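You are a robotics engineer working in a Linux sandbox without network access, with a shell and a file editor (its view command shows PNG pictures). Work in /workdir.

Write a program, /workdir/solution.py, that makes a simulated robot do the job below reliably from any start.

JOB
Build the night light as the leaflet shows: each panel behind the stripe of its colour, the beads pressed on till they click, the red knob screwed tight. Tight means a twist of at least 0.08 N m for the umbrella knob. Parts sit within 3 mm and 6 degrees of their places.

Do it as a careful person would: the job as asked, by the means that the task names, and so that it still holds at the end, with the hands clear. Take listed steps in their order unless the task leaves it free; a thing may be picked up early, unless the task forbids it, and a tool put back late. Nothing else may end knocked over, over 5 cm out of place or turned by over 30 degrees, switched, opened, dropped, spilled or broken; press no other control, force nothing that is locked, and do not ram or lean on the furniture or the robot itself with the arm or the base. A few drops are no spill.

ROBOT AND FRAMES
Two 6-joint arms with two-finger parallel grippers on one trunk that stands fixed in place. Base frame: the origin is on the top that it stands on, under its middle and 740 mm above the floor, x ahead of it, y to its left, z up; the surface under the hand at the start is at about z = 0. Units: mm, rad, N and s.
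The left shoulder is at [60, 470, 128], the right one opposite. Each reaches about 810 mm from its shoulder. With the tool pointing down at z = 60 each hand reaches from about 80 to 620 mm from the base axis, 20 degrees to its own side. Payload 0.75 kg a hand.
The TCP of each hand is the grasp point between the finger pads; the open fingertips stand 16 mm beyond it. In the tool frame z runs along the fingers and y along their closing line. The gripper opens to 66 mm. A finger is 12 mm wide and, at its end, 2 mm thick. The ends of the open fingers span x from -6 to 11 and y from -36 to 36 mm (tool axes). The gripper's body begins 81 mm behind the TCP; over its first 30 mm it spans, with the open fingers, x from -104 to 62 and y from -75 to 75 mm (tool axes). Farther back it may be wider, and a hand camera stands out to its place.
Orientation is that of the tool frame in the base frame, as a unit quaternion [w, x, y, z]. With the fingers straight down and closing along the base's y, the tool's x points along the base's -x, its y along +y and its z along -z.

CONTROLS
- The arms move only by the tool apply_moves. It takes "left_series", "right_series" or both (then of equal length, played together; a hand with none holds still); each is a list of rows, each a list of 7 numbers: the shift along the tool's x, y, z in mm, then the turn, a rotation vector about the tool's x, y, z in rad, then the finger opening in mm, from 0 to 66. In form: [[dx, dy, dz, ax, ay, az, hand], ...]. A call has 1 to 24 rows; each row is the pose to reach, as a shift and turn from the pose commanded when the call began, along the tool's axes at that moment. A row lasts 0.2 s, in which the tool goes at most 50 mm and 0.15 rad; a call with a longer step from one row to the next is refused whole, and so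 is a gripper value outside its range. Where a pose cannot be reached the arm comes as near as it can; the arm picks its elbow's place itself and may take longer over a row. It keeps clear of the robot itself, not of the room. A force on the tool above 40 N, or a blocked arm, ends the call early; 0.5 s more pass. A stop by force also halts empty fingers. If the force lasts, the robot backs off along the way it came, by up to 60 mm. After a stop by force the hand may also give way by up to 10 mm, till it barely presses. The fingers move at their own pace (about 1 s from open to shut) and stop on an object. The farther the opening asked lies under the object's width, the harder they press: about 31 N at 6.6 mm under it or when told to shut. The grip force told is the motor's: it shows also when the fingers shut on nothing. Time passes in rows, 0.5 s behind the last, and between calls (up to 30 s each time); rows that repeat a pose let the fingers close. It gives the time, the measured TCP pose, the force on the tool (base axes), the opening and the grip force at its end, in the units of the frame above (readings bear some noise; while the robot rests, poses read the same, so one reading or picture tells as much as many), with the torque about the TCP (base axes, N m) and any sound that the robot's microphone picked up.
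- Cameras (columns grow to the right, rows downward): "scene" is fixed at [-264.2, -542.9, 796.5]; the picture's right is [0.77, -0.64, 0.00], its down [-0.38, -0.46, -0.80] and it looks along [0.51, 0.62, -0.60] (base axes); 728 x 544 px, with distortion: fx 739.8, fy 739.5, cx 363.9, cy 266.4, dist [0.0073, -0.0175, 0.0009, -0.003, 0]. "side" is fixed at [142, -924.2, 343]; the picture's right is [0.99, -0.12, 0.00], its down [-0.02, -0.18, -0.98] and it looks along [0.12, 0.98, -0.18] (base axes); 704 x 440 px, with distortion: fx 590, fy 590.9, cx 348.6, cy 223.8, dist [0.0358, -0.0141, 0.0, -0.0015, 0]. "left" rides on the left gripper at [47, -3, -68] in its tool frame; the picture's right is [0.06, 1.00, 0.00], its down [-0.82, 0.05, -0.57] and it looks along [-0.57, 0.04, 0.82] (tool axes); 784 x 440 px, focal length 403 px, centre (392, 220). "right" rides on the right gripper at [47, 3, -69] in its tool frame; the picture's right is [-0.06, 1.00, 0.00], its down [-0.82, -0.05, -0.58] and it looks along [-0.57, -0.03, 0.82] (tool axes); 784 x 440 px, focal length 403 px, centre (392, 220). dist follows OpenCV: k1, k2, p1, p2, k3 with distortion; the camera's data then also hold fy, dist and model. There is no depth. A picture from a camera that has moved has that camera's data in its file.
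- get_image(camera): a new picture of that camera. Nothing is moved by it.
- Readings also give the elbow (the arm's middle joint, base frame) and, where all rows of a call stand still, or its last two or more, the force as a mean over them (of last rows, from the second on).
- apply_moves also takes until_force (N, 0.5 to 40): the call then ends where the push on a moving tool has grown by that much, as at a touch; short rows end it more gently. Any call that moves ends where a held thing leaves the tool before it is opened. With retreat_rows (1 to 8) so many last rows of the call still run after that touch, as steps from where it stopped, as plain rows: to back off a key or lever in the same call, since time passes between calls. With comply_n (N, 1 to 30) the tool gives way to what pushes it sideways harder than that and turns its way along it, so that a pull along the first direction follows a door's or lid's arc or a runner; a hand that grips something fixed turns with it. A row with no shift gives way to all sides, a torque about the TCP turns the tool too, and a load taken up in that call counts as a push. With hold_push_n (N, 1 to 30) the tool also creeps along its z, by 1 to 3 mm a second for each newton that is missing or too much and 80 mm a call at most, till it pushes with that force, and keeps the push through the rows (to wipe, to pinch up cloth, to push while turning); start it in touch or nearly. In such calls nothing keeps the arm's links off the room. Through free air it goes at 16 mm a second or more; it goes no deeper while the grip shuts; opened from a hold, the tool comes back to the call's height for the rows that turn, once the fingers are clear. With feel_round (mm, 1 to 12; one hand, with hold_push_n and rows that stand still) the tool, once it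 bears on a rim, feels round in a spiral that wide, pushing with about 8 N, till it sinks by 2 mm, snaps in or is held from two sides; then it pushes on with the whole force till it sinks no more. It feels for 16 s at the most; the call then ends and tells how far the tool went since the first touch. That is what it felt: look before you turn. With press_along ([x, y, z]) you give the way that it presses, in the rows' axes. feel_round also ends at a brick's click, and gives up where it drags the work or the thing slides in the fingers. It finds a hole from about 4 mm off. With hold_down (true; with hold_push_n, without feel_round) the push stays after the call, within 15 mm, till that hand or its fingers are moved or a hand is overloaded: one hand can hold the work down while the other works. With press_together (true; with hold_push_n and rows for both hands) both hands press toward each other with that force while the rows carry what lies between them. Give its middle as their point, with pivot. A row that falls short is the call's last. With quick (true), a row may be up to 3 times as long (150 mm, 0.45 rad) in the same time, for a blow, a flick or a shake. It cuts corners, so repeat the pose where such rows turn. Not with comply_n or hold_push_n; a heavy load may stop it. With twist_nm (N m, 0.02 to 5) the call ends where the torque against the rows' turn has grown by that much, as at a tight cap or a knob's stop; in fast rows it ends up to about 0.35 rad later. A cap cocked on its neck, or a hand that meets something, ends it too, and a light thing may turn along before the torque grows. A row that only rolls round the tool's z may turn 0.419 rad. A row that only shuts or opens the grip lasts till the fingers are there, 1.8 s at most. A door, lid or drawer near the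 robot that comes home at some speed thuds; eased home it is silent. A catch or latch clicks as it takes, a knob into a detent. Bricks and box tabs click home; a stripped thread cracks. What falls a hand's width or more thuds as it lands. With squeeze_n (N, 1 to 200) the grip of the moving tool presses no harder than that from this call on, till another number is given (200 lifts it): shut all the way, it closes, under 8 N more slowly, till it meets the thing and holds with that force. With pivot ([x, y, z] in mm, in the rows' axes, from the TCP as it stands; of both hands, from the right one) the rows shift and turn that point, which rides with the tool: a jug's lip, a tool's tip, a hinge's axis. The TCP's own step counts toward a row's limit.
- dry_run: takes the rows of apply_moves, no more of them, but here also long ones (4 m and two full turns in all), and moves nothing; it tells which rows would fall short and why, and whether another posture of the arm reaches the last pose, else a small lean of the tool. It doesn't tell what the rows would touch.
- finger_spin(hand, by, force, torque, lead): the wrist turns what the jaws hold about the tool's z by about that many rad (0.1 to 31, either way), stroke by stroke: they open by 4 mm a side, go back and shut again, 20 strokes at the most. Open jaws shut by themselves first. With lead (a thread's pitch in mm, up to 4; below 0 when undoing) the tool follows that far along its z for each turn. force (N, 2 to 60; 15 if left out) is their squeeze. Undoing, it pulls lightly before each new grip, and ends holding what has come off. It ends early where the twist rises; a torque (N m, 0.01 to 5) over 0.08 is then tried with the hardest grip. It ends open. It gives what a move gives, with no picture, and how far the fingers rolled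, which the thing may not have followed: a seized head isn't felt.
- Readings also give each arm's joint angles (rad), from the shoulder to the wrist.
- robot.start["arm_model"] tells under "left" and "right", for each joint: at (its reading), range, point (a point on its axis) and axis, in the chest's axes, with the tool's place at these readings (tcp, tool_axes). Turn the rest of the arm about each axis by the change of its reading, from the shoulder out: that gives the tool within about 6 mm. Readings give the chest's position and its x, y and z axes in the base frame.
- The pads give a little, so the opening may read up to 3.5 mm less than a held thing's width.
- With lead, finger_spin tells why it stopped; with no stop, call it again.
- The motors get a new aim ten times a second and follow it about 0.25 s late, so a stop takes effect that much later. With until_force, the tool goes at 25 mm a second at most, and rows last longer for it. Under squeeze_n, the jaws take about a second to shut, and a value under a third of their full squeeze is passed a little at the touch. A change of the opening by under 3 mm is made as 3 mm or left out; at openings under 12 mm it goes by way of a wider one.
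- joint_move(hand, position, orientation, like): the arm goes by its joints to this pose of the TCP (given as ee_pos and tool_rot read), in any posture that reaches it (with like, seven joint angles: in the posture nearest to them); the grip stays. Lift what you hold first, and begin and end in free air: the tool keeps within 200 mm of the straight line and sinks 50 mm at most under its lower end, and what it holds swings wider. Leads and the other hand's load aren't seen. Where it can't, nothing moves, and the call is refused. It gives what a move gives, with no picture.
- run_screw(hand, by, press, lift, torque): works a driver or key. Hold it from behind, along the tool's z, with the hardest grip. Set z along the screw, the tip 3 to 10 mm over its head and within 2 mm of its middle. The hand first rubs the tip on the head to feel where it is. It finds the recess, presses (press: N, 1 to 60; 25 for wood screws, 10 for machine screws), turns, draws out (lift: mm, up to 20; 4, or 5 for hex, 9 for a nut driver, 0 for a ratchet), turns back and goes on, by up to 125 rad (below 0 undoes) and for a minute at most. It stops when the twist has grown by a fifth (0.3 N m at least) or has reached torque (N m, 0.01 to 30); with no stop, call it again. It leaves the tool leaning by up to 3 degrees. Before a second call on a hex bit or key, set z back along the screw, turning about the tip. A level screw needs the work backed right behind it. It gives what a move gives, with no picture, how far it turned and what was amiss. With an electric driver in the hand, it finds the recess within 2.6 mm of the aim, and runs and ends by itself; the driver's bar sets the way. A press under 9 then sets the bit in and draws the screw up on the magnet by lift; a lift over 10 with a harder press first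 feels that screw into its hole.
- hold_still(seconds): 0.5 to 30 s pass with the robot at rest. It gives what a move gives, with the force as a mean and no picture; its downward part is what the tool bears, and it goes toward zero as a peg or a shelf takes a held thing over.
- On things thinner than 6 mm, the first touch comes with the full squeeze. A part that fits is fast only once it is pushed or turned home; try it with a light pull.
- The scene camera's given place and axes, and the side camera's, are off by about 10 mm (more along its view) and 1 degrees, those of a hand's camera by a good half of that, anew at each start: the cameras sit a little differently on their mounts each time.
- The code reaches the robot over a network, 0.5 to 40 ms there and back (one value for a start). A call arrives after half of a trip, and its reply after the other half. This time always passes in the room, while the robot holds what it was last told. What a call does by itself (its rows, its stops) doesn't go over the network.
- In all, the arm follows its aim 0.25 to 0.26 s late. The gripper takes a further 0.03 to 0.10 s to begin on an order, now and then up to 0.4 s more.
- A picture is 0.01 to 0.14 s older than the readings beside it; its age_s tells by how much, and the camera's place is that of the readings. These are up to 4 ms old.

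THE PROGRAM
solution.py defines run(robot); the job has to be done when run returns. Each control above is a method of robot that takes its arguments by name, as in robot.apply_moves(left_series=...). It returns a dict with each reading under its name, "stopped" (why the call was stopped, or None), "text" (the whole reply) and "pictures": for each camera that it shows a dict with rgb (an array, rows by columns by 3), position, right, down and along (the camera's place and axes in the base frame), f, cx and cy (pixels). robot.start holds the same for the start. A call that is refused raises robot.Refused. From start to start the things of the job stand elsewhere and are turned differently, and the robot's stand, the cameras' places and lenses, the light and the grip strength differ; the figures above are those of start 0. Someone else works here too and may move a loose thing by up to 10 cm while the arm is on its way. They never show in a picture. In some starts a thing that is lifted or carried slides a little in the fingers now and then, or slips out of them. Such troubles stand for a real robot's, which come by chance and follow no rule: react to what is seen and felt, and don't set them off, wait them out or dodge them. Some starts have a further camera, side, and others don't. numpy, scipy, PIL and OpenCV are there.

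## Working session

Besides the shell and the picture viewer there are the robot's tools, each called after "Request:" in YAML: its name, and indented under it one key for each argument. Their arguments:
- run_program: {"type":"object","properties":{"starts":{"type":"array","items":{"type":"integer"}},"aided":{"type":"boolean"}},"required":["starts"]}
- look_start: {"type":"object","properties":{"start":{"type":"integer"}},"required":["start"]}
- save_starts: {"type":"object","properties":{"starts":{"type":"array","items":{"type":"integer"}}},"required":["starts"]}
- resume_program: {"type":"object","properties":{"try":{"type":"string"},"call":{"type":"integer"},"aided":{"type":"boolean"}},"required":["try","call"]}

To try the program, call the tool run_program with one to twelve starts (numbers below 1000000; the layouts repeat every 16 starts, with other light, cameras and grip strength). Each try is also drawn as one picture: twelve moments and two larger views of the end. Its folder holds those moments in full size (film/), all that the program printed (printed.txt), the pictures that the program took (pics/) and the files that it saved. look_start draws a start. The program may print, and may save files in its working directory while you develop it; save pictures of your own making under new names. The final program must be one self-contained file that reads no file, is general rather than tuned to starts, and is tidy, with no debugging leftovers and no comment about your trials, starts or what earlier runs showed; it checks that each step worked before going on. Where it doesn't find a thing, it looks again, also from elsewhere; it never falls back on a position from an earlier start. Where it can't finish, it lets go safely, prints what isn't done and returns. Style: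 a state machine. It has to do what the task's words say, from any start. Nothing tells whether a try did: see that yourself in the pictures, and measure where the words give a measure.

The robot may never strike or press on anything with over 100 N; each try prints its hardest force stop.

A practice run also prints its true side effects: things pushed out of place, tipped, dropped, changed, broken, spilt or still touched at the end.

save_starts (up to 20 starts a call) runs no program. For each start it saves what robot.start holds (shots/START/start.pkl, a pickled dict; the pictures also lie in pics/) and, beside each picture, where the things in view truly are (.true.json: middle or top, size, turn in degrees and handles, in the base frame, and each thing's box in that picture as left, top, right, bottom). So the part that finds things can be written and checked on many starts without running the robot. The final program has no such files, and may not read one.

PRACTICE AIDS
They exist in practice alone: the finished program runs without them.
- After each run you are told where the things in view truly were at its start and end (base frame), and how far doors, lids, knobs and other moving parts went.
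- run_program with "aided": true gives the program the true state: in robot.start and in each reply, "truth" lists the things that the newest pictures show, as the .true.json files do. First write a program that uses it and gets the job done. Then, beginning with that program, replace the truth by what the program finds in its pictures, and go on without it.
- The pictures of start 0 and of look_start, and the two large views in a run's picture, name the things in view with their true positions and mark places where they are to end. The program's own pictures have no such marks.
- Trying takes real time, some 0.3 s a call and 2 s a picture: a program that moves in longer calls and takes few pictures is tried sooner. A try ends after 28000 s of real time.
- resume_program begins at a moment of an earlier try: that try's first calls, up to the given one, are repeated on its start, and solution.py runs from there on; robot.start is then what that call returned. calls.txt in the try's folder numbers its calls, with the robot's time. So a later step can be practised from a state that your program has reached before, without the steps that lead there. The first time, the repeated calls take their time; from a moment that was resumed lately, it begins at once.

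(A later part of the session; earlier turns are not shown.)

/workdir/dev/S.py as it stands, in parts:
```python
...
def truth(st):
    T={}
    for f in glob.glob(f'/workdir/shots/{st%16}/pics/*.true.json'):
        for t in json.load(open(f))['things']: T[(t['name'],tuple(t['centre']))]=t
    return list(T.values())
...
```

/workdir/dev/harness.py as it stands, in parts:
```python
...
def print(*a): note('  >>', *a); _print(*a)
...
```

```bash
cd /workdir; cat src/47_motion.py src/50_planning.py src/55_setup.py
```

```text
class Friction:
    """How far each soft joint trails its command, learned from the moves made so far."""

    def __init__(self):
        usual = [[0, 0, 3, 0], [-2.6, -2, 1.7, 1.75], [-9.2, 0, 7.6, 0.3],
                 [0, -1.2, 3.6, 0.15], [1, -0.7, 4, 0.1], [1, 0, 3.6, 0]]
        self.values = np.array(usual) / 1000
        self.doubt = np.tile(np.diag([1.5, 0.4, 1, 0.2]) ** 2 / 1e6, (6, 1, 1))

    @staticmethod
    def terms(torque, ways):
        return np.c_[np.ones(6), torque, ways, ways * np.abs(torque)]

    def lag(self, torque, ways):
        return (self.terms(torque, ways) * self.values).sum(1)

    def learn(self, torque, ways, lag, moved):
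        for joint, terms in enumerate(self.terms(torque, ways)):
            surprise = lag[joint] - terms @ self.values[joint]
            if moved[joint] and abs(surprise) < 0.02:
                pull = self.doubt[joint] @ terms
                gain = pull / (terms @ pull + 0.002 ** 2)
                self.values[joint] += gain * surprise
                self.doubt[joint] += np.diag([0.15, 0, 0.1, 0]) ** 2 / 1e6 - np.outer(gain, pull)


class Trouble(Exception):
    """A step did not go as it should."""


class Arm:
    """One arm, moved and read in true coordinates."""

    WALL_GAP = 113.0
    GIVE = np.array([2.4, 2.4, 2.4, 12, 12, 12]) / 1000     # of each joint, rad per N m

    def __init__(self, robot, side):
        start = robot.start
        self.robot, self.side = robot, side
        chest = pose(start['chest position'], np.array(start['chest axes']).T)
        self.chain = Chain(start['arm_model'][side], chest)
        self.shoulder = self.chain.points[1]
        self.friction = Friction()
        self.reply = start
        self.mounts = [inv(self.told_pose()) @ camera_pose(start['pictures'][side])]
        self.calibration = Calibration(self.chain, self.mounts[0])
        self.opening = OPEN
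        self.command = None
        self.sounds = []
        self.take(start)

    # What the arm tells.

    def reading(self, name):
        return np.array(self.reply[f'{self.side}_{name}'], float)

    def told_pose(self):
        return pose(self.reading('ee_pos'), Rotation.from_quat(np.roll(self.reading('tool_rot'), -1)).as_matrix())

    def take(self, reply):
        self.reply = reply
        rough = self.reading('joint angles')[JOINTS]
        exact = self.chain.solve(self.told_pose(), rough)
        self.angles = rough if exact is None else exact
        self.gap = float(self.reading('finger_gap'))
        self.force = self.reading('contact_force')
        self.listen(reply)
        if 'commanded pose is now the measured' in reply['text']:
            self.command = self.told_pose()

    def listen(self, reply):
        self.sounds += re.findall('snap|pop|crack|thud', str(reply.get('heard')))

    @property
    def hand(self):
        return self.calibration.hand(self.angles)

    def angles_at(self, view):
        angles = self.chain.solve(view.told @ inv(self.calibration.told_mount), self.angles)
        return self.angles if angles is None else angles

    def look(self):
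        reply = self.robot.get_image(camera=self.side)
        self.listen(reply)
        view = View(reply['pictures'][self.side])
        self.mounts.append(inv(self.told_pose()) @ view.told)
        self.angles = self.angles_at(view)
        return self.place_view(view, self.angles)

    def place_view(self, view, angles):
        view.hand = self.calibration.hand(angles)
        view.camera = self.calibration.camera(angles)
        view.blockers = fingers_at(view.hand, self.gap)
        return view

    # Where the arm can go.

    def polar(self, hand):
        """A hand's pose as seen from the shoulder: radius, bearing, height, tilt and spin."""
        dx, dy = hand[:2, 3] - self.shoulder[:2]
        bearing = np.arctan2(dy, dx)
        turn = rot(-Z * bearing) @ hand[:3, :3] @ hand_pose(0)[:3, :3]
        tilt = unit(np.cross(Z, turn[:, 2])) * lean_of(turn)
        return np.r_[np.hypot(dx, dy), bearing, hand[2, 3], tilt[:2], yaw_of(rot(-tilt) @ turn)]

    def from_polar(self, values):
        radius, bearing, z, roll, pitch, spin = values
        return upright((*self.shoulder[:2], 0), bearing) @ hand_pose((radius, 0, z), spin, (roll, pitch, 0))

    def allows(self, angles):
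        """Whether the joints are within their ranges, and the arm is clear of the wall beside it."""
        low, high = self.chain.limits
        swing = angles[0] * np.sign(self.shoulder[1])
        heel = (300 * np.sin(-angles[1]) + 20) * np.sin(swing) + 35 * np.cos(swing)
        return (low + 0.04 < angles).all() and (angles < high - 0.04).all() and angles[2] > 0.5 and heel < self.WALL_GAP

    def posture(self, hand):
        """The joint angles for a pose, or None if the arm cannot get there."""
        _, bearing, *_, spin = self.polar(hand)
        angles = self.calibration.angles(hand, np.array([-bearing, 0.2, 1.8, 0, 1.1, spin]))
        return angles if angles is not None and self.allows(angles) else None

    def eased(self, hand, leans=(4, -4, 8, -8)):
        """The pose, leant in or out by so many degrees if the arm cannot get there otherwise."""
        options = (self.from_polar(self.polar(hand) + [0, 0, 0, 0, lean * DEG, 0]) for lean in (0, *leans))
        return next((option for option in options if self.posture(option) is not None), hand)

    def backed(self, hand, by):
        return self.eased(hand @ pose(-Z * by))

    def way_to(self, start, goal, stride):
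        """Poses from start to goal, a row apart, slower toward the end."""
        first, last = self.polar(start), self.polar(goal)
        change = last - first
        length = norm(change[:3] * [1, max(first[0], last[0]), 1])
        turn = norm(np.r_[change[3:5], max(abs(change[5]), abs(change[5] + change[1]))])
        count = int(np.ceil(max(length / stride, turn / 0.13, 1)))
        stops = np.arange(1, count + 1) / count
        if length / count > 12 or turn / count > 0.05:
            stops = np.r_[stops[:-1], 1 - 0.3 / count, 1]
        return [self.from_polar(first + stop * (last - first)) for stop in stops]

    # Moving.

    def jump(self, goal):
        """Go by the joints; afterwards the commanded pose is known exactly."""
        angles = self.posture(goal)
        if angles is None:
            raise Trouble('a pose is out of reach')
        ways = np.sign(angles - self.angles)
        command = self.chain.forward(angles + self.friction.lag(self.chain.weight(angles), ways))
        quaternion = np.roll(Rotation.from_matrix(command[:3, :3]).as_quat(), 1)
        reply = self.robot.joint_move(hand=self.side, position=command[:3, 3].tolist(),
                                      orientation=quaternion.tolist(), like=np.insert(angles, 2, 0).tolist())
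        self.command = command
        self.take(reply)

    def play(self, commands):
        """Send commanded poses as rows; returns why the call was stopped, if it was."""
        for first in range(0, len(commands), 24):
            lot = commands[first:first + 24]
            rows = [[*untwist(inv(self.command) @ command).tolist(), float(self.opening)] for command in lot]
            reply = self.robot.apply_moves(**{f'{self.side}_series': rows})
            self.command = lot[-1]
            self.take(reply)
            if reply['stopped']:
                return reply['stopped']
        return None

    def move(self, *goals, stride=36.0, **how):
        starts = [self.hand, *goals]
        return self.follow(*[self.way_to(start, goal, stride) for start, goal in zip(starts, goals)], **how)

    def follow(self, *paths, opening=None, push=0.0):
        """Go along the paths with the joints' sag and friction made up for, bearing down with push N."""
        self.opening = self.opening if opening is None else opening
        commands, angles = [], self.angles
        for path in paths:
            for hand in path:
                ahead = self.calibration.angles(hand, angles)
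                if ahead is None:
                    raise Trouble('a move leads out of reach')
                strain = self.GIVE * self.chain.torques(ahead, -Z * push)
                ways = np.clip((ahead + strain - angles) * len(path) / 0.0008, -1, 1)
                lag = self.friction.lag(self.chain.weight(ahead), ways) + strain
                commands += self.rows_to(commands[-1] if commands else self.command, self.chain.forward(ahead + lag))
                angles = ahead
        before = self.angles
        stopped = self.play(commands)
        if not (stopped or push):
            moved = (self.angles - before) * ways > 0.004
            self.friction.learn(self.chain.weight(angles), ways, angles + lag - self.angles, moved)
        return stopped

    @staticmethod
    def rows_to(start, end):
        step = untwist(inv(start) @ end)
        count = int(max(norm(step[:3]) / 49, norm(step[3:]) / 0.147)) + 1
        return [start @ twist(step * (k + 1) / count) for k in range(count)]

    def grip(self, opening):
        self.opening = opening
        self.play([self.command])

    def spin(self, turns, torque):
        """Turn what stands between the fingers along its thread; tells whether the twist rose to torque."""
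        self.take(self.robot.finger_spin(hand=self.side, by=2 * np.pi * turns, force=15, torque=torque,
                                         lead=float(np.copysign(PITCH, turns))))
        self.command, self.opening = self.told_pose(), min(self.gap, OPEN)
        return 'torque asked' in str(self.reply['stopped'])


# ---------------------------------------------------------------- planning

class Space:
    """The free room for the hand, and what it carries, among some bodies."""

    CELL, ORIGIN, SIZE = 2.0, np.array([-300, -500]), (600, 620)
    MARGINS = (1, 3, 6, 10, 16)
    FLOORS = (1, 1, 1, 20, 48)      # the wide margins also keep clear of loose parts that are not known
    STRIDES = {0: 3, 1: 4, 3: 6, 6: 11, 10: 20, 16: 36}     # mm a row, by the margin that is kept

    def __init__(self, arm, bodies, opening, load=None):
        self.arm = arm
        heights = np.full(self.SIZE, -99, np.float32)
        solids = [carry(frame, solid) for shape, frame in bodies for solid in shape.solids]
        for solid in sorted(solids, key=lambda corners: corners[:, 2].max()):
            cv2.fillConvexPoly(heights, cv2.convexHull(self.cells(solid)[:, ::-1].copy()), solid[:, 2].max())
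        discs = [cv2.getStructuringElement(cv2.MORPH_ELLIPSE, (margin | 1,) * 2) for margin in self.MARGINS]
        self.levels = np.array([np.maximum(cv2.dilate(heights, disc) + margin, floor)
                                for disc, margin, floor in zip(discs, self.MARGINS, self.FLOORS)])
        moving = fingers_at(np.eye(4), opening) + ([load] if load else [])
        self.points = np.vstack([PALM] + [carry(frame, shape.skin) for shape, frame in moving])

    def cells(self, points):
        cells = ((points[:, :2] - self.ORIGIN) / self.CELL).round()
        return np.clip(cells, 0, np.array(self.SIZE) - 1).astype(np.int32)

    def margin(self, hand):
        """The widest of the margins that the hand keeps there; 0 if it touches."""
        points = carry(hand, self.points)
        x, y = self.cells(points).T
        return (0, *self.MARGINS)[(points[:, 2] > self.levels[:, x, y]).all(1).sum()]

    def clearance(self, hand):
        """The margin kept there; 0 also if the arm cannot get there."""
        margin = self.margin(hand)
        return margin if margin and self.arm.posture(hand) is not None else 0

    def stops(self, start, goal):
        """Postures worth going through: behind, over and between two poses."""
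        arm = self.arm
        first, last = arm.polar(start), arm.polar(goal)
        places = [arm.polar(hand @ pose(-Z * by)) for hand in (start, goal) for by in (30, 70)]
        places += [end + [out, 0, up, 0, 0, 0] for end in (first, last) for out, up in grid([0, 50, -50], [25, 60, 110, 170])]
        for share, height in grid([0.3, 0.7], [200, 260]):
            places.append(first + share * (last - first))
            places[-1][2] = height
        hands = [arm.eased(arm.from_polar(place), (12, -12, 25, -25)) for place in places]
        return [arm.posture(hand) for hand in hands if self.clearance(hand)]

    def leg(self, first, last, ends):
        """The poses, their spacing and their margins on turning the joints evenly; None if the hand would touch."""
        count = int(norm((last - first) * [450, 400, 300, 150, 150, 80]) / 9) + 1
        before, steps = self.arm.calibration.hand(first), []
        for angles in np.linspace(first, last, count + 1)[1:]:
            hand = self.arm.calibration.hand(angles)
            margin = self.margin(hand) if self.arm.allows(angles) else 0
            if not margin and min(stretch(hand, end) for end in ends) > 12:
                return None
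            steps.append((hand, stretch(before, hand), margin))
            before = hand
        return steps

    def route(self, goal):
        """Poses a row apart that lead to the goal, keeping wide margins where they can; None if there is no way."""
        arm = self.arm
        if arm.posture(goal) is None:
            return None
        postures = [arm.angles, arm.posture(goal), *self.stops(arm.hand, goal)]
        hands = [arm.calibration.hand(angles) for angles in postures]
        ways, queue, order = {0: (0.0, [])}, [], itertools.count()

        def offer(cost, stop, source, steps=None):
            heapq.heappush(queue, (cost + stretch(hands[stop], goal), next(order), cost, stop, source, steps))

        reached = 0
        while reached != 1:
            for stop in set(range(len(hands))) - set(ways) if reached is not None else ():
                offer(ways[reached][0] + stretch(hands[reached], hands[stop]) + 15, stop, reached)
            if not queue:
                return None
            *_, cost, stop, source, steps = heapq.heappop(queue)
            reached = None
            if stop in ways:
                continue
            if steps:
                ways[stop], reached = (cost, ways[source][1] + steps), stop
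            elif steps := self.leg(postures[source], postures[stop], hands[:2]):
                risk = sum(length * (36 / self.STRIDES[margin]) ** 1.6 for _, length, margin in steps)
                offer(ways[source][0] + risk + 15, stop, source, steps)
        return self.paced(ways[1][1])

    def paced(self, steps):
        """Thin the steps out to rows, slowly where there is little room and toward the end."""
        margins = [margin for *_, margin in steps] + [6]
        rows, due, before = [], 0.0, self.arm.hand
        for k, (hand, length, _) in enumerate(steps):
            turn = norm(untwist(inv(before) @ hand)[3:])
            share = max(length / self.STRIDES[min(margins[max(k - 2, 0):k + 4])], turn / 0.13)
            if due and due + share > 1:
                rows, due = rows + [before], 0.0
            due, before = due + share, hand
        return rows + [before]


def share_in_sight(hand, points, bodies):
    """How many of the points no body would hide from the hand's camera."""
    eye, hidden = carry(hand, CAMERA_PLACE), np.zeros(len(points), bool)
    for shape, frame in bodies:
        hidden |= shape.hides(carry(inv(frame), eye), carry(inv(frame), points))
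    return 1 - hidden.mean()


def around(hand, target, distance):
    """Poses that look at the target from all sides, first those across the hand's present view."""
    return [aimed(target, yaw_of(hand) + turn * DEG, (0, -15 * DEG), distance) for turn in (90, -90, 0, 45, -45, 135, -135, 180)]


def aimed(target, yaw, tilt, distance):
    """The pose of the hand from which its camera has the target well in the picture."""
    hand = hand_pose(0, yaw, rot(Z * yaw) @ np.r_[tilt, 0])
    return shifted(hand, target - carry(hand, CAMERA_PLACE + distance * rot(Y * -21 * DEG) @ Z))


# ------------------------------------------------------------------- setup

# Poses from which the table is looked over: radius, bearing, height, outward lean, spin (mm, degrees).
LOOKOUTS = [(270, -31, 250, 0, -49), (380, -20, 220, -20, -150), (380, -65, 280, -20, -150), (460, -65, 280, 0, -45),
            (460, -65, 240, -10, 30), (460, -50, 260, 0, 120), (300, -80, 280, 0, 150), (300, -70, 230, 0, -165),
            (320, -30, 220, 0, 30), (330, -55, 240, 0, -100)]
# Views of the base that move every joint: yaw, two tilts (degrees) and distance.
TOUR = [(-150, -25, 20, 230), (-150, 25, 0, 270), (-120, 25, -20, 330), (-30, -25, -20, 330), (30, -25, 20, 270),
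        (60, -25, -20, 330), (30, 25, -20, 270), (-30, 25, -20, 330), (-30, 25, 20, 230)]


def lookouts(arm):
    return [arm.from_polar((radius, bearing * DEG, z, 0, lean * DEG, spin * DEG))
            for radius, bearing, z, lean, spin in LOOKOUTS]


def park(arm):
    """Take an idle arm over to its own side."""
    side = np.sign(arm.shoulder[1])
    if arm.hand[1, 3] * side < 300:
        arm.jump(hand_pose((380, 440 * side, 240)))


def calibrate(arm):
    """Find the base, and learn from views of it where the hand truly is.

    Returns the base's pose and the pictures taken.
    """
    views, sightings = [], []

    def sight(view, guess, reach):
        found = sight_plate(view, guess, reach)
        views.append(view)
        if found.share > 0.7 and found.count > 200:
            sightings.append((view, found._replace(pose=inv(view.camera) @ found.pose)))
        return upright((*found.pose[:2, 3], PLATE_TOP), yaw_of(found.pose))

    def solve(plate):
        return arm.calibration.solve([(arm.angles_at(view), found) for view, found in sightings], plate)

    for lookout in lookouts(arm):
        arm.jump(lookout)
        view = mask_dark_fingers(arm.look())
        plate = sight(view, spot_plate(view), 9)
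        if sightings:
            break
    else:
        raise Trouble('the base is nowhere to be seen')
    for yaw, roll, pitch, distance in TOUR:
        plate, _ = solve(plate)
        hand = aimed(plate[:3, 3], yaw * DEG, np.array([roll, pitch]) * DEG, distance)
        if arm.posture(hand) is not None:
            arm.move(hand)
            sight(mask_dark_fingers(arm.look()), plate, 24)
    first = arm.mounts[0]
    mount = first @ twist(np.mean([untwist(inv(first) @ mount) for mount in arm.mounts], 0))
    arm.calibration = Calibration(arm.chain, mount)
    plate, misfits = solve(plate)
    while misfits.max() > 4 and len(sightings) > 5:
        del sightings[misfits.argmax()]
        plate, misfits = solve(plate)
    if len(sightings) < 5 or misfits.max() > 4:
        raise Trouble('the views of the base do not agree')

    for view in views:
        view.camera, view.usable[:] = arm.calibration.mount, True
    fingers = fit(views[1::2], finger_outline(arm.gap), np.eye(4), [0, 0, 0, 0, 0, 0.05], reaches=(12, 8, 4, 2, 1.5))
    fingers = fit(views[1::2], finger_outline(arm.gap), fingers.pose, [1, 1, 1, 0, 0, 0.05], reaches=(3, 2, 1.5))
    arm.calibration.fingers = fingers.pose
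    return plate, [arm.place_view(view, arm.angles_at(view)) for view in views]
```

```bash
cd /workdir; cat src/60_bench.py dev/harness.py dev/build.py dev/ed.py dev/S.py dev/show.py
```

```text
# ------------------------------------------------------------------- bench

@dataclasses.dataclass(eq=False)
class Part:
    kind: Kind
    pose: np.ndarray = None     # None while its place is not known, or it is in the hand
    level: float = 0.0          # the height at which it rests
    slot: int = None            # which of its kind's places in the night light it has got
    last: np.ndarray = None     # where it was when it was lost from sight
    fast: bool = False          # whether it was heard to click

    def lose(self, place):
        self.pose, self.slot, self.last = None, None, place[:3, 3]

    @property
    def body(self):
        return Body(self.kind.shape, self.pose)


# The leaflet's order: each part with the corner or side that it goes to.
LEAFLET = [(LIGHT, 0), *((POST, k) for k in range(4)), *zip(PANELS, range(4)), (ROOF, 0),
           *((BEAD, k) for k in range(4)), (KNOB, 0)]


class Bench:
    """What is known of the things on the table."""

    def __init__(self, plate, shoulder):
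        self.plate = plate
        self.parts = [Part(kind) for kind, _ in LEAFLET]
        self.fixtures = [Body(TRUNK, np.eye(4)), Body(ARM_FOOT, upright((*shoulder[:2], 0))), Body(JIG, plate)]
        places = grid(np.arange(0, 760, 4), np.arange(-300, 800, 4))
        self.places = places[norm(places - shoulder[:2]) < 770]

    def bodies(self, *but):
        return self.fixtures + [part.body for part in self.parts if part.pose is not None and part not in but]

    def waiting(self, kind):
        return [part for part in self.parts if part.kind is kind and part.slot is None]

    def fitted(self, kind, slot=0):
        return next(part for part in self.parts if part.kind is kind and part.slot == slot % 4)

    def discover(self, views, kind, near=None):
        """Give places to the waiting parts of a kind that have none."""
        lost = [part for part in self.waiting(kind) if part.pose is None]
        places = self.places if near is None else self.places[norm(self.places - near[:2]) < 170]
        places = places[np.abs(carry(inv(self.plate), np.c_[places, places[:, 0]])[:, :2]).max(1) > 70]
        for guess, _ in itertools.islice(candidates(views, kind, places), 2 * len(lost) + 4) if lost else ():
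            taken = [part.pose[:2, 3] for part in self.parts if part.pose is not None]
            if taken and norm(np.array(taken) - guess[:2, 3]).min() < 13:
                continue
            found = locate(views, kind, guess, 10, self.bodies())
            if found.share > 0.55 and found.count > 25:
                part = lost.pop()
                part.pose, part.level = found.pose, kind.rest
                if kind.rack:
                    self.fixtures.append(Body(kind.rack, found.pose))
                if not lost:
                    return

    def hints(self, kind):
        """Places near which to look first for a part that has none."""
        racks = [frame[:3, 3] for shape, frame in self.fixtures if shape is kind.rack]
        return [part.last for part in self.waiting(kind) if part.last is not None] + ([np.mean(racks, 0)] if racks else [])

    def follow(self, view):
        """Look around for the loose parts that this picture shows to be gone from their places."""
        for part in self.parts:
            if part.slot is None and part.pose is not None and not part.kind.rack:
                points, colour, _ = part.kind.signs[0]
                points = carry(part.pose, points)
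                points = points[view.sees(points, self.bodies(part))]
                if len(points) > 3 and view.sample(view.colours[colour], view.project(points[None])).mean() < 60:
                    part.lose(part.pose)
                    self.discover([view], part.kind, part.last)

    def anchors(self, kind, slot):
        """The fitted parts that hold this one; none if the base does."""
        if kind in PANELS:
            return [self.fitted(POST, slot - 1), self.fitted(POST, slot)]
        if kind is ROOF:
            return [self.fitted(POST, k) for k in range(4)]
        return [self.fitted(ROOF)] if kind in (BEAD, KNOB) else []

    def seat(self, kind, slot):
        """The pose in which a part is to end."""
        side, anchors = self.plate @ upright((0, 0, 0), slot * QUARTER), self.anchors(kind, slot)
        if kind is LIGHT:
            return shifted(side, -Z * POCKET_DEPTH)
        if kind is POST:
            return side @ pose((CORNER, CORNER, 0))
        if kind is KNOB:
            return upright(carry(anchors[0].pose, Z * BOSS_TOP))
        if kind is BEAD:
            turn = QUARTER * round((yaw_of(side) - yaw_of(anchors[0].pose)) / QUARTER)
            return upright(carry(anchors[0].pose, rot(Z * turn) @ (CORNER, CORNER, ROOF_THICKNESS)))
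        tops = np.array([carry(post.pose, Z * POST_TOP) for post in anchors])
        if kind is ROOF:
            yaw = np.angle(np.sum((tops[:, 0] + 1j * tops[:, 1]) * np.exp(-1j * (np.arange(4) + 0.5) * QUARTER)))
            return upright(tops.mean(0), yaw)
        along = tops[1] - tops[0]
        return upright(tops.mean(0) - Z * POST_TOP, np.arctan2(along[1], along[0]))

    def review(self, view, kind, slot, load=()):
        """Bring all that is built up to date from what holds a part; tells whether enough of that showed."""
        anchors = self.anchors(kind, slot)
        if kind in (BEAD, KNOB):
            frame, level, shape = anchors[0].pose, PLATE_TOP + ROOF.level, ROOF.shape
        else:
            frame, level = self.plate, PLATE_TOP
            shape = joined([Body(PLATE, np.eye(4))] + [Body(POST.shape, inv(frame) @ post.pose) for post in anchors])
        others = [*self.bodies(*anchors), *load]
        start = upright((*frame[:2, 3], level), yaw_of(frame))
        start = search([view], shape, start, twist_grid(x=(2.4, 0.6), y=(2.4, 0.6)), 1.5, others)
        found = fit([view], shape, start, [1.5, 1.5, 0.8, 0.004, 0.004, 0.006], others, (5, 3, 2, 1.5))
        if found.share < 0.55 or found.count < 30:
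            return False
        change = twist(untwist(found.pose @ inv(frame)))
        self.plate = change @ self.plate
        for part in self.parts:
            if part.slot is not None:
                part.pose = change @ part.pose
        return True

    def refit(self, views, part):
        """Bring the pose of a standing part up to date; returns the share of its edges that showed."""
        start = part.pose if lean_of(part.pose) > 2 * DEG else upright((*part.pose[:2, 3], part.level), yaw_of(part.pose))
        spread = [1.2, 1.2, 0.7, 0.004, 0.004, 0.02 * bool(part.kind.period)]
        found = fit(views, part.kind.shape, start, spread, self.bodies(part), (8, 4, 2.5, 1.5))
        if found.share > 0.45 and found.count > 25:
            part.pose = found.pose
        return found.share


# ======================= development harness =======================
import pickle as _pk, os as _os, time as _tm, zlib as _zl, base64 as _b64, sys as _sys, traceback as _tb
np.set_printoptions(precision=2, suppress=True, linewidth=200)
_RESUME = None
_STOP = None
_LOG = []
def note(*a):
    line = ' '.join(str(x) for x in a); _LOG.append(line)
    with open('trace.txt', 'a') as f: f.write(line + '\n')
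_print = print
def print(*a): note('  >>', *a); _print(*a)
class Rec:
    def __init__(s, robot):
        s._r = robot; s.start = robot.start; s.Refused = robot.Refused; s.n = 0
        s.f = open('rec.pkl', 'wb'); s._put(('start', {}, robot.start))
    def _put(s, item):
        _pk.dump(item, s.f); s.f.flush()
    def __getattr__(s, name):
        fn = getattr(s._r, name)
        def call(**kw):
            s.n += 1
            try: r = fn(**kw)
            except s.Refused as e:
                s._put((name, kw, ('refused', str(e)))); note('REFUSED', s.n, e); raise
            if name == 'get_image': s._put((name, kw, {**r, 'pictures': {c: {**p, 'rgb': None} for c, p in r['pictures'].items()}}))
            else:
                s._put((name, kw, r)); p = prose(r)
                if r['stopped'] or p or name not in ('apply_moves', 'joint_move') or len(kw) > 1 and name == 'apply_moves': note('  !!', s.n, name, r['stopped'], p)
            return r
        return call
def prose(r): return ' | '.join(l for l in r['text'].splitlines() if not l.startswith(('left_', 'right_', 'chest', 'time_s', 'left joints', 'right joints')))
def six(t): return (np.r_[t[:3], t[3:] / DEG]).round(2)
def _name(shape):
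    for k in (POST, *PANELS, LIGHT, ROOF, BEAD, KNOB):
        if k.shape is shape: return k.name
    return 'plate' if shape is PLATE else 'other'
_SHARED = [PLATE, JIG, TRUNK, ARM_FOOT] + [x for k in (POST, *PANELS, LIGHT, ROOF, BEAD, KNOB) for x in (k, k.shape, k.rack) if x is not None]
_CLASSES = {c.__name__: c for c in (Job, Arm, Bench, Part, Chain, Calibration, Friction, Body, Fit)}
def _dump(job, state, robot):
    import io
    class P(_pk.Pickler):
        def persistent_id(s, o):
            if o is robot: return ('robot',)
            if isinstance(o, View): return ('none',)
            if isinstance(o, type) and o.__name__ in _CLASSES: return ('class', o.__name__)
            if isinstance(o, dict) and 'text' in o and 'stopped' in o and 'pictures' in o: return ('reply', {k: v for k, v in o.items() if k != 'pictures'})
            for i, x in enumerate(_SHARED):
                if o is x: return ('shared', i)
        def reducer_override(s, o):
            if type(o) in (Body, Fit): return type(o), tuple(o)
            return NotImplemented
    b = io.BytesIO(); P(b, 2).dump((job, state)); return b.getvalue()
def _load(data, robot):
    import io
    class U(_pk.Unpickler):
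        def persistent_load(s, p): return {'robot': lambda: robot, 'none': lambda: None, 'class': lambda: _CLASSES[p[1]], 'reply': lambda: p[1], 'shared': lambda: _SHARED[p[1]]}[p[0]]()
    return U(io.BytesIO(data)).load()
_FITS = []
def _instrument(robot, job):
    global fit
    plain = fit; look = Arm.look; move = Arm.move
    def fit(views, shape, start, spread, others=(), *a, **k):
        f = plain(views, shape, start, spread, others, *a, **k)
        if getattr(views[-1], 'n', None) and job.bench and _sys._getframe(2).f_code.co_name != 'discover':
            v = views[-1]; about = v.hand @ PADS if _sys._getframe(1).f_code.co_name in ('check_load', '<listcomp>') else start
            note(f'    fit#{v.n} {_sys._getframe(1).f_code.co_name} {_name(shape)} v{len(views)} s{f.share:.2f} n{f.count}', six(untwist(inv(about) @ f.pose @ inv(start) @ about)))
            _FITS.append(dict(n=v.n, name=_name(shape), start=start, pose=f.pose, camera=v.camera, hand=v.hand, gap=job.arm.gap, others=[(_SHARED.index(b.shape), b.pose) for b in others if any(b.shape is x for x in _SHARED)]))
        return f
    def look2(s):
        v = look(s); v.n = robot.n; return v
    def move2(s, *goals, **k):
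        r = move(s, *goals, **k)
        if job.bench:
            e = np.r_[s.hand[:3, 3] - goals[-1][:3, 3], untwist(s.hand @ inv(goals[-1]))[3:]]
            who = _sys._getframe(2 if _sys._getframe(1).f_code.co_name == 'move' else 1).f_code.co_name
            note(f'  move#{robot.n} {who}{k.get("push") or ""} x{len(goals)} to', goals[-1][:3, 3].round(1), 'err', six(e), 'F', s.force, 'gap', s.gap, *(('off', job.off_seat()) if job.held is not None and who not in ('take', 'get_clear') else ()))
        return r
    Arm.look = look2; Arm.move = move2
def run(robot):
    robot = Rec(robot); t0 = _tm.time()
    if _RESUME:
        job, name, robot.n = *_load(_b64.b64decode(_RESUME[0]), robot), _RESUME[1]; state = getattr(job, name); job.in_hand = []; job.arm.__dict__.setdefault('sounds', [])
        for k, v in Job.__dict__.get('_defaults', {}).items(): job.__dict__.setdefault(k, v)
    else: job = Job(robot); state = job.start
    _instrument(robot, job); _os.makedirs('states', exist_ok=True)
    try:
        while state:
            note(f'== {robot.n} t={job.arm.reply["time_s"]:.0f} real={_tm.time()-t0:.0f} {state.__name__}', *((job.kind.name, job.todo[0][1]) if job.todo else ()))
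            open(f'states/{robot.n}_{state.__name__}.pkl', 'wb').write(_dump(job, state.__name__, robot))
            if _STOP and _STOP(job, state.__name__): break
            was = state.__name__
            state = job.step(state) if hasattr(job, 'step') else state()
            if was == 'start' and job.bench:
                note('plate', job.bench.plate[:3, 3], yaw_of(job.bench.plate) / DEG, [(p.kind.name, None if p.pose is None else p.pose[:2, 3].round().tolist()) for p in job.bench.parts])
    except Exception:
        note(_tb.format_exc()); print(_tb.format_exc()[-600:])
    _pk.dump(_FITS, open('fits.pkl', 'wb'))
    print('left', len(job.todo), 'calls', robot.n, 'sim', job.arm.reply['time_s'], 'real', round(_tm.time() - t0))
"""build.py            final build
build.py dev [stop=N] [resume=RUN:CALL] [files]"""
import glob,sys,os,base64
def source(): return ''.join(open(f).read() for f in sorted(glob.glob('/workdir/src/*.py')))
if __name__=='__main__':
    s=source()
    for a in sys.argv[1:]:
        if a=='dev': s+=open('/workdir/dev/harness.py').read()
        elif a.startswith('stop='): s+=f'\n_STOP=lambda job,name: len(LEAFLET)-len(job.todo)>={a[5:]}\n'
        elif a.startswith('resume='):
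            run,call=a[7:].split(':'); f=sorted(glob.glob(f'/workdir/runs/{run}*/states/{call}*.pkl' if '_' in call else f'/workdir/runs/{run}*/states/{call}_*.pkl'),key=os.path.getmtime)[0]; print(f)
            s+=f'\n_RESUME=({base64.b64encode(open(f,"rb").read())!r},{call.split("_")[0]})\n'
        else: s+='\n\n'+open(a).read()
    open('/workdir/solution.py','w').write(s)
    compile(s,'solution.py','exec'); print(len(s.splitlines()),'lines')
import glob
def sub(f,a,b):
    f=glob.glob(f'/workdir/src/{f}*')[0]; s=open(f).read(); assert s.count(a)==1,(f,a,s.count(a)); open(f,'w').write(s.replace(a,b))
def between(f,a,b,new):
    f=glob.glob(f'/workdir/src/{f}*')[0]; s=open(f).read(); i=s.index(a); j=s.index(b,i+1) if b else len(s); open(f,'w').write(s[:i]+new+s[j:])
import sys; sys.path.insert(0,'/workdir/dev')
import build as _b
open('/tmp/_sol.py','w').write(_b.source())
exec(compile(_b.source(),'/tmp/_sol.py','exec'))
import pickle,glob,json,time
np.set_printoptions(precision=2,suppress=True,linewidth=200)
def qpose(r,side='left'):
    q=r[side+'_tool_rot']; return pose(r[side+'_ee_pos'],Rotation.from_quat([q[1],q[2],q[3],q[0]]).as_matrix())
def overlay(view,bodies,scale=2,crop=None,gamma=.8,others=()):
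    im=(255*(np.clip(view.image,0,255)/255.)**gamma).astype('u1')
    x0=y0=0
    if crop is not None:
        x0,y0,x1,y1=[int(v) for v in crop]; p=600; im=cv2.copyMakeBorder(im,p,p,p,p,cv2.BORDER_CONSTANT)[max(y0+p,0):y1+p,max(x0+p,0):x1+p]
    im=cv2.resize(im,None,fx=scale,fy=scale,interpolation=cv2.INTER_CUBIC)
    for sh,fr,*o in bodies:
        e=visible_edges(view,sh,fr,o[0] if o else others)
        if not len(e.points): continue
        tc=inv(view.camera)@fr; px=view.pixels(carry(tc,e.points)); t,hit=match_edges(view,e,tc,1.5); good=hit&(norm(t-px)<.8)
        for u,g in zip(px,good):
            c=((u-[x0,y0]+.5)*scale-.5); cv2.circle(im,(int(c[0]*16),int(c[1]*16)),16 if scale>2 else 12,(0,255,0) if g else (255,0,255),-1,cv2.LINE_AA,4)
    return im
def around(view,p,half=60):
    u=view.project(np.asarray(p,float)); return (int(u[0])-half,int(u[1])-half,int(u[0])+half,int(u[1])+half)
def sheet(ims,cols,out='/workdir/v/a.png'):
    h=max(i.shape[0] for i in ims); w=max(i.shape[1] for i in ims)
    ims=[cv2.copyMakeBorder(i,0,h-i.shape[0],0,w-i.shape[1],cv2.BORDER_CONSTANT) for i in ims]
    while len(ims)%cols: ims.append(ims[0]*0)
    cv2.imwrite(out,np.vstack([np.hstack(ims[i:i+cols]) for i in range(0,len(ims),cols)])[...,::-1])
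def unshave(d,gap=66):
    v=View(dict(rgb=d['rgb'],f=403.4,cx=392,cy=220,position=[0,0,0],right=X,down=Y,along=Z),d['camera'],d['hand'],fingers_at(d['hand'],d.get('gap',gap)))
    v.image=d['rgb'].astype('f4'); return v
PAL=dict(dark=(40,40,40),wood=(200,150,90),yellow=(255,255,0),green=(0,200,0),teal=(0,255,255),blue=(0,0,255),pink=(255,100,220),red=(255,0,0),white=(255,255,255))
def maskpic(v):
    m=colour_masks(v); im=np.full(v.image.shape,120,'u1')
    for k in PAL: im[m[k]>.5]=PAL[k]
    return im
def rundir(d): return sorted(glob.glob(f'/workdir/runs/{d}*'))[0]
def load_rec(d):
    d=rundir(d); f=open(f'{d}/rec.pkl','rb'); R=[]
    while True:
        try: R.append(pickle.load(f))
        except EOFError: break
    G=[r for n,k,r in R if n=='get_image' and not isinstance(r,tuple)]
    F=sorted([x for x in glob.glob(d+'/pics/*.png') if '/000_' not in x],key=lambda x:int(x.split('/')[-1].split('_')[0]))
    if G and any(p['rgb'] is None for p in G[0]['pictures'].values()):
        for r,x in zip(G,F[-len(G):]):
            for p in r['pictures'].values(): p['file']=x
    return R
def pic_of(r):
    p=list(r['pictures'].values())[0]
    return p if p['rgb'] is not None else {**p,'rgb':cv2.imread(p['file'])[...,::-1].copy()}
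KINDS={k.name:k for k in (POST,*PANELS,LIGHT,ROOF,BEAD,KNOB)}
SHARED=[PLATE, JIG, TRUNK, ARM_FOOT] + [x for k in (POST, *PANELS, LIGHT, ROOF, BEAD, KNOB) for x in (k, k.shape, k.rack) if x is not None]
class Run:
    def __init__(s,d):
        s.R=load_rec(d); s.F=pickle.load(open(rundir(d)+'/fits.pkl','rb')); s.n0=int(open(rundir(d)+'/trace.txt').readline().split()[1])
    def fits(s,n): return [f for f in s.F if f['n']==n]
    def view(s,n):
        F=s.fits(n); p=pic_of(s.R[n-s.n0][2])
        if not F: return View(p)
        f=F[-1]; return View(p,f['camera'],f['hand'],fingers_at(f['hand'],f['gap']))
def shape_of(f): return PLATE if f['name'] in ('plate','other') else KINDS[f['name']].shape
def others_of(f): return [Body(SHARED[i],p) for i,p in f['others']]
def prose(r): return ' | '.join(l for l in r['text'].splitlines() if not l.startswith(('left_', 'right_', 'chest', 'time_s','left joints','right joints')))
class ReplayEnd(BaseException): pass
class Replay:
    class Refused(Exception): pass
    def __init__(s,d,stop=None): s.R=load_rec(d); s.start=s.R[0][2]; s.n=0; s.stop=stop
    def __getattr__(s,name):
        def call(**kw):
            s.n+=1
            if s.n>=len(s.R) or (s.stop and s.n>s.stop): raise ReplayEnd('end')
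            n,k,r=s.R[s.n]
            if n!=name: raise ReplayEnd(f'diverged at {s.n}: {n} vs {name}')
            if isinstance(r,tuple): raise s.Refused(r[1])
            if n=='get_image': r={**r,'pictures':{c:pic_of(r) for c in r['pictures']}}
            return r
        return call
from scipy.spatial import cKDTree
def parfit(make,p,groups,free=None,iters=4):
    """groups: list of [views,pose,spread,others]; fits shape params and poses"""
    p=dict(p); free=free or list(p)
    for it in range(iters):
        sh=make(**p); alts=[make(**{**p,k:p[k]+.05}) for k in free]; n=len(free); H=np.eye(n)*1.; g=np.zeros(n); tot=[]
        for G in groups:
            f=fit(G[0],sh,G[1],G[2],G[3],reaches=(4,2.5,2) if it<2 else (2,1.5)); G[1]=f.pose; A=[];r=[]
            for v in G[0]:
                e=visible_edges(v,sh,f.pose,G[3])
                if not len(e.points): continue
                tc=inv(v.camera)@f.pose; tg,hit=match_edges(v,e,tc,4 if it<2 else 2); P,N,tg=e.points[hit],e.normals[hit],tg[hit]
                if not len(P): continue
                err,Jp=misfit(v,tc,P,N,tg); D=sh.edges[cKDTree(sh.edges[:,:3]).query(P)[1],3:6]; cols=[]
                for a in alts:
                    key=lambda P,D:np.c_[P,3*np.abs(D)]
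                    d=a.edges[cKDTree(key(a.edges[:,:3],a.edges[:,3:6])).query(key(P,D))[1],:3]-P; d-=D*(d*D).sum(1)[:,None]; d[norm(d)>.2]=0
                    cols.append((Jp[:,:3]*d).sum(1)/.05)
                A.append(np.c_[np.array(cols).T,Jp]); r.append(err)
            A=np.vstack(A); r=np.concatenate(r); w=1/(1+(r/(1.5 if it<2 else .7))**2)**2; M=A.T@(A*w[:,None]); b=A.T@(w*r); Pi=np.linalg.inv(M[n:,n:]+np.diag(1/np.maximum(G[2],1e-6)**2))
            H+=M[:n,:n]-M[:n,n:]@Pi@M[n:,:n]; g+=b[:n]-M[:n,n:]@Pi@b[n:]; tot.append(round(f.share,2))
        x=np.linalg.solve(H,g)
        for k,d in zip(free,x): p[k]+=d
    sd=np.sqrt(np.diag(np.linalg.inv(H))); print({k:f'{p[k]:.2f}+-{s:.2f}' for k,s in zip(free,sd)},tot); return p
def truth(st):
    T={}
    for f in glob.glob(f'/workdir/shots/{st%16}/pics/*.true.json'):
        for t in json.load(open(f))['things']: T[(t['name'],tuple(t['centre']))]=t
    return list(T.values())
def load_state(run,name,robot=None):
    """the job as it was at a state of a run"""
    G=globals(); 
    if '_load' not in G:
        src=open('/workdir/dev/harness.py').read(); exec(src[src.index('_SHARED ='):src.index('_FITS = []')].replace('_pk.','pickle.'),G)
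    f=sorted(glob.glob(rundir(run)+f'/states/{name}*.pkl'),key=__import__('os').path.getmtime)[0]
    return _load(open(f,'rb').read(),robot)[0]
# show.py RUN n n ... [c=x0,y0,x1,y1] [s=scale] [raw] [cols=N]
from S import *
r=Run(sys.argv[1]); A=sys.argv[2:]; o=dict(a.split('=') for a in A if '=' in a); crop=[int(x) for x in o['c'].split(',')] if 'c' in o else None; ims=[]
for n in [int(a) for a in A if a.isdigit()]:
    v=r.view(n); last={}
    for f in r.fits(n): last[(f['name'],tuple((f['pose'][:2,3]/25).round()))]=f
    B=[(shape_of(f),v.hand@inv(f['hand'])@f['pose'],[Body(b.shape,v.hand@inv(f['hand'])@b.pose) for b in others_of(f)]) for f in last.values() ]
    for bodies in ([[]] if 'raw' in A else [[],B] if 'both' in A else [B]):
        im=overlay(v,bodies,float(o.get('s',1)),crop,float(o.get('g',.7))); cv2.putText(im,str(n),(4,18),0,.6,(255,255,0),2); ims.append(im)
sheet(ims,int(o.get('cols',min(len(ims),max(1,1600//ims[0].shape[1])))))
```

```bash
cd /workdir/dev; python3 -c "
from S import *
import collections
for st in range(16):
    T=truth(st); 
    print(st,[(t['name'][:12],[round(x) for x in t['centre']],[round(x) for x in t.get('size',[])], t.get('turn_deg',t.get('turn'))) for t in T if not any(k in t['name'] for k in ('bead','post','panel','knob','roof','light','base','rack','jig'))])
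print(set(t['name'] for t in truth(0)))
"; cat t25.py; cat t22.py; cat t29.py
```

```text
0 [('paint case', [310, -445, 26], [190, 130, 53], None)]
1 [('paint case', [310, -445, 26], [190, 130, 53], None), ('leaflet', [619, -465, 133], [420, 193, 265], None)]
2 [('paint case', [310, -395, 26], [190, 130, 53], None)]
3 [('paint case', [310, -445, 26], [190, 130, 53], None)]
4 [('paint case', [310, -445, 26], [190, 130, 53], None)]
5 [('long divider', [300, -188, 14], [175, 4, 22], None)]
6 [('paint case', [310, -445, 26], [190, 130, 53], None)]
7 []
8 [('paint case', [310, -445, 26], [190, 130, 53], None)]
9 [('long divider', [300, -188, 14], [175, 4, 22], None)]
10 [('paint case', [310, -445, 26], [190, 130, 53], None)]
11 [('paint case', [310, -445, 26], [190, 130, 53], None)]
12 []
13 [('paint case', [310, -445, 26], [190, 130, 53], None)]
14 [('paint case', [310, -445, 26], [190, 130, 53], None)]
15 [('paint case', [310, -445, 26], [190, 130, 53], None)]
{'side panel', 'battery light', 'roof plate', 'corner post', 'umbrella knob', 'paint case', 'cap bead'}
from S import *
for run in sys.argv[1:]:
  r=Run(run); T=open(rundir(run)+'/trace.txt').read().splitlines()
  for n,s in [(int(l.split()[1]),l.split()[4]) for l in T if l.startswith('==')]:
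    if s!='inspect' or n>480: continue
    job=load_state(run,f'{n}_{s}'); b=job.bench; v=r.view(n+1); job.tries=0; part=job.part
    ok=b.review(v,*job.todo[0]); seat=upright(job.seat[:3,3]+Z*job.kind.perch,yaw_of(part.pose)); f=locate_over(v,job.kind,seat,b.bodies(part))
    g=locate_over(v,job.kind,shifted(seat,-Z*6),b.bodies(part))
    print(n,job.kind.name,ok,round(f.share,2),f.count,f.pose[:3,3]-seat[:3,3],round(lean_of(f.pose)/DEG,1),'| if 6 high:',round(g.share,2),g.pose[:3,3]-seat[:3,3])
# offline: rigid review on recorded pictures
from S import *
run=sys.argv[1]; r=Run(run)
T=open(rundir(run)+'/trace.txt').read().splitlines()
states=[(int(l.split()[1]),l.split()[4]) for l in T if l.startswith('==')]
plain=fit
def fit(*a,**k):
    global last
    last=plain(*a,**k); return last
import S; S.fit=fit
for i,(n,s) in enumerate(states[:-1]):
    if s not in('line_up','insert','inspect','bring'): continue
    job=load_state(run,f'{n}_{s}'); b=job.bench
    if job.kind in (LIGHT,) or (job.kind is POST and job.todo[0][1]<3): continue
    for m in range(n+1,states[i+1][0]+1):
        F=r.fits(m)
        if not F: continue
        v=r.view(m); held=[f for f in F if f['name']==job.kind.name and np.allclose(f['camera'],F[0]['camera'])]
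        g=[f for f in F if not np.allclose(f['hand'],np.eye(4))][0]; v=View(pic_of(r.R[m][2]),g['camera'],g['hand'],fingers_at(g['hand'],g['gap']))
        load=[] if job.held is None else [Body(job.kind.shape,v.hand@held[-1]['pose'])]
        s0=b.seat(*job.todo[0]); t=time.time()
        ok=b.review(v,*job.todo[0],load)
        print(m,s,job.kind.name,job.todo[0][1],ok,round(last.share,2),last.count,b.seat(*job.todo[0])[:3,3],b.seat(*job.todo[0])[:3,3]-s0[:3,3],untwist(b.plate)[3:]/DEG,round(time.time()-t,2))
    if n>470: break
from S import *
out=pickle.load(open('/tmp/o.pkl','rb'))
sel=[o for o in out if o[2] in('bring','take')][:int(sys.argv[2])][int(sys.argv[1]):]
ims=[];RR={}
for s,run,state,name,a,b in sel:
    r=RR.setdefault(run,None) or Run(run); RR[run]=r
    A,B=[pic_of(r.R[n][2])['rgb'].astype('f4').mean(2) for n in (a,b)]
    im=np.dstack([A,B,B]); im=(255*(im/255)**.6).astype('u1')[:,262:502].copy()
    cv2.putText(im,f'{run[2:3]}_{run[9:]} {a}-{b} {s}',(2,430),0,.5,(255,255,0),1); ims.append(im)
sheet(ims,8)
```

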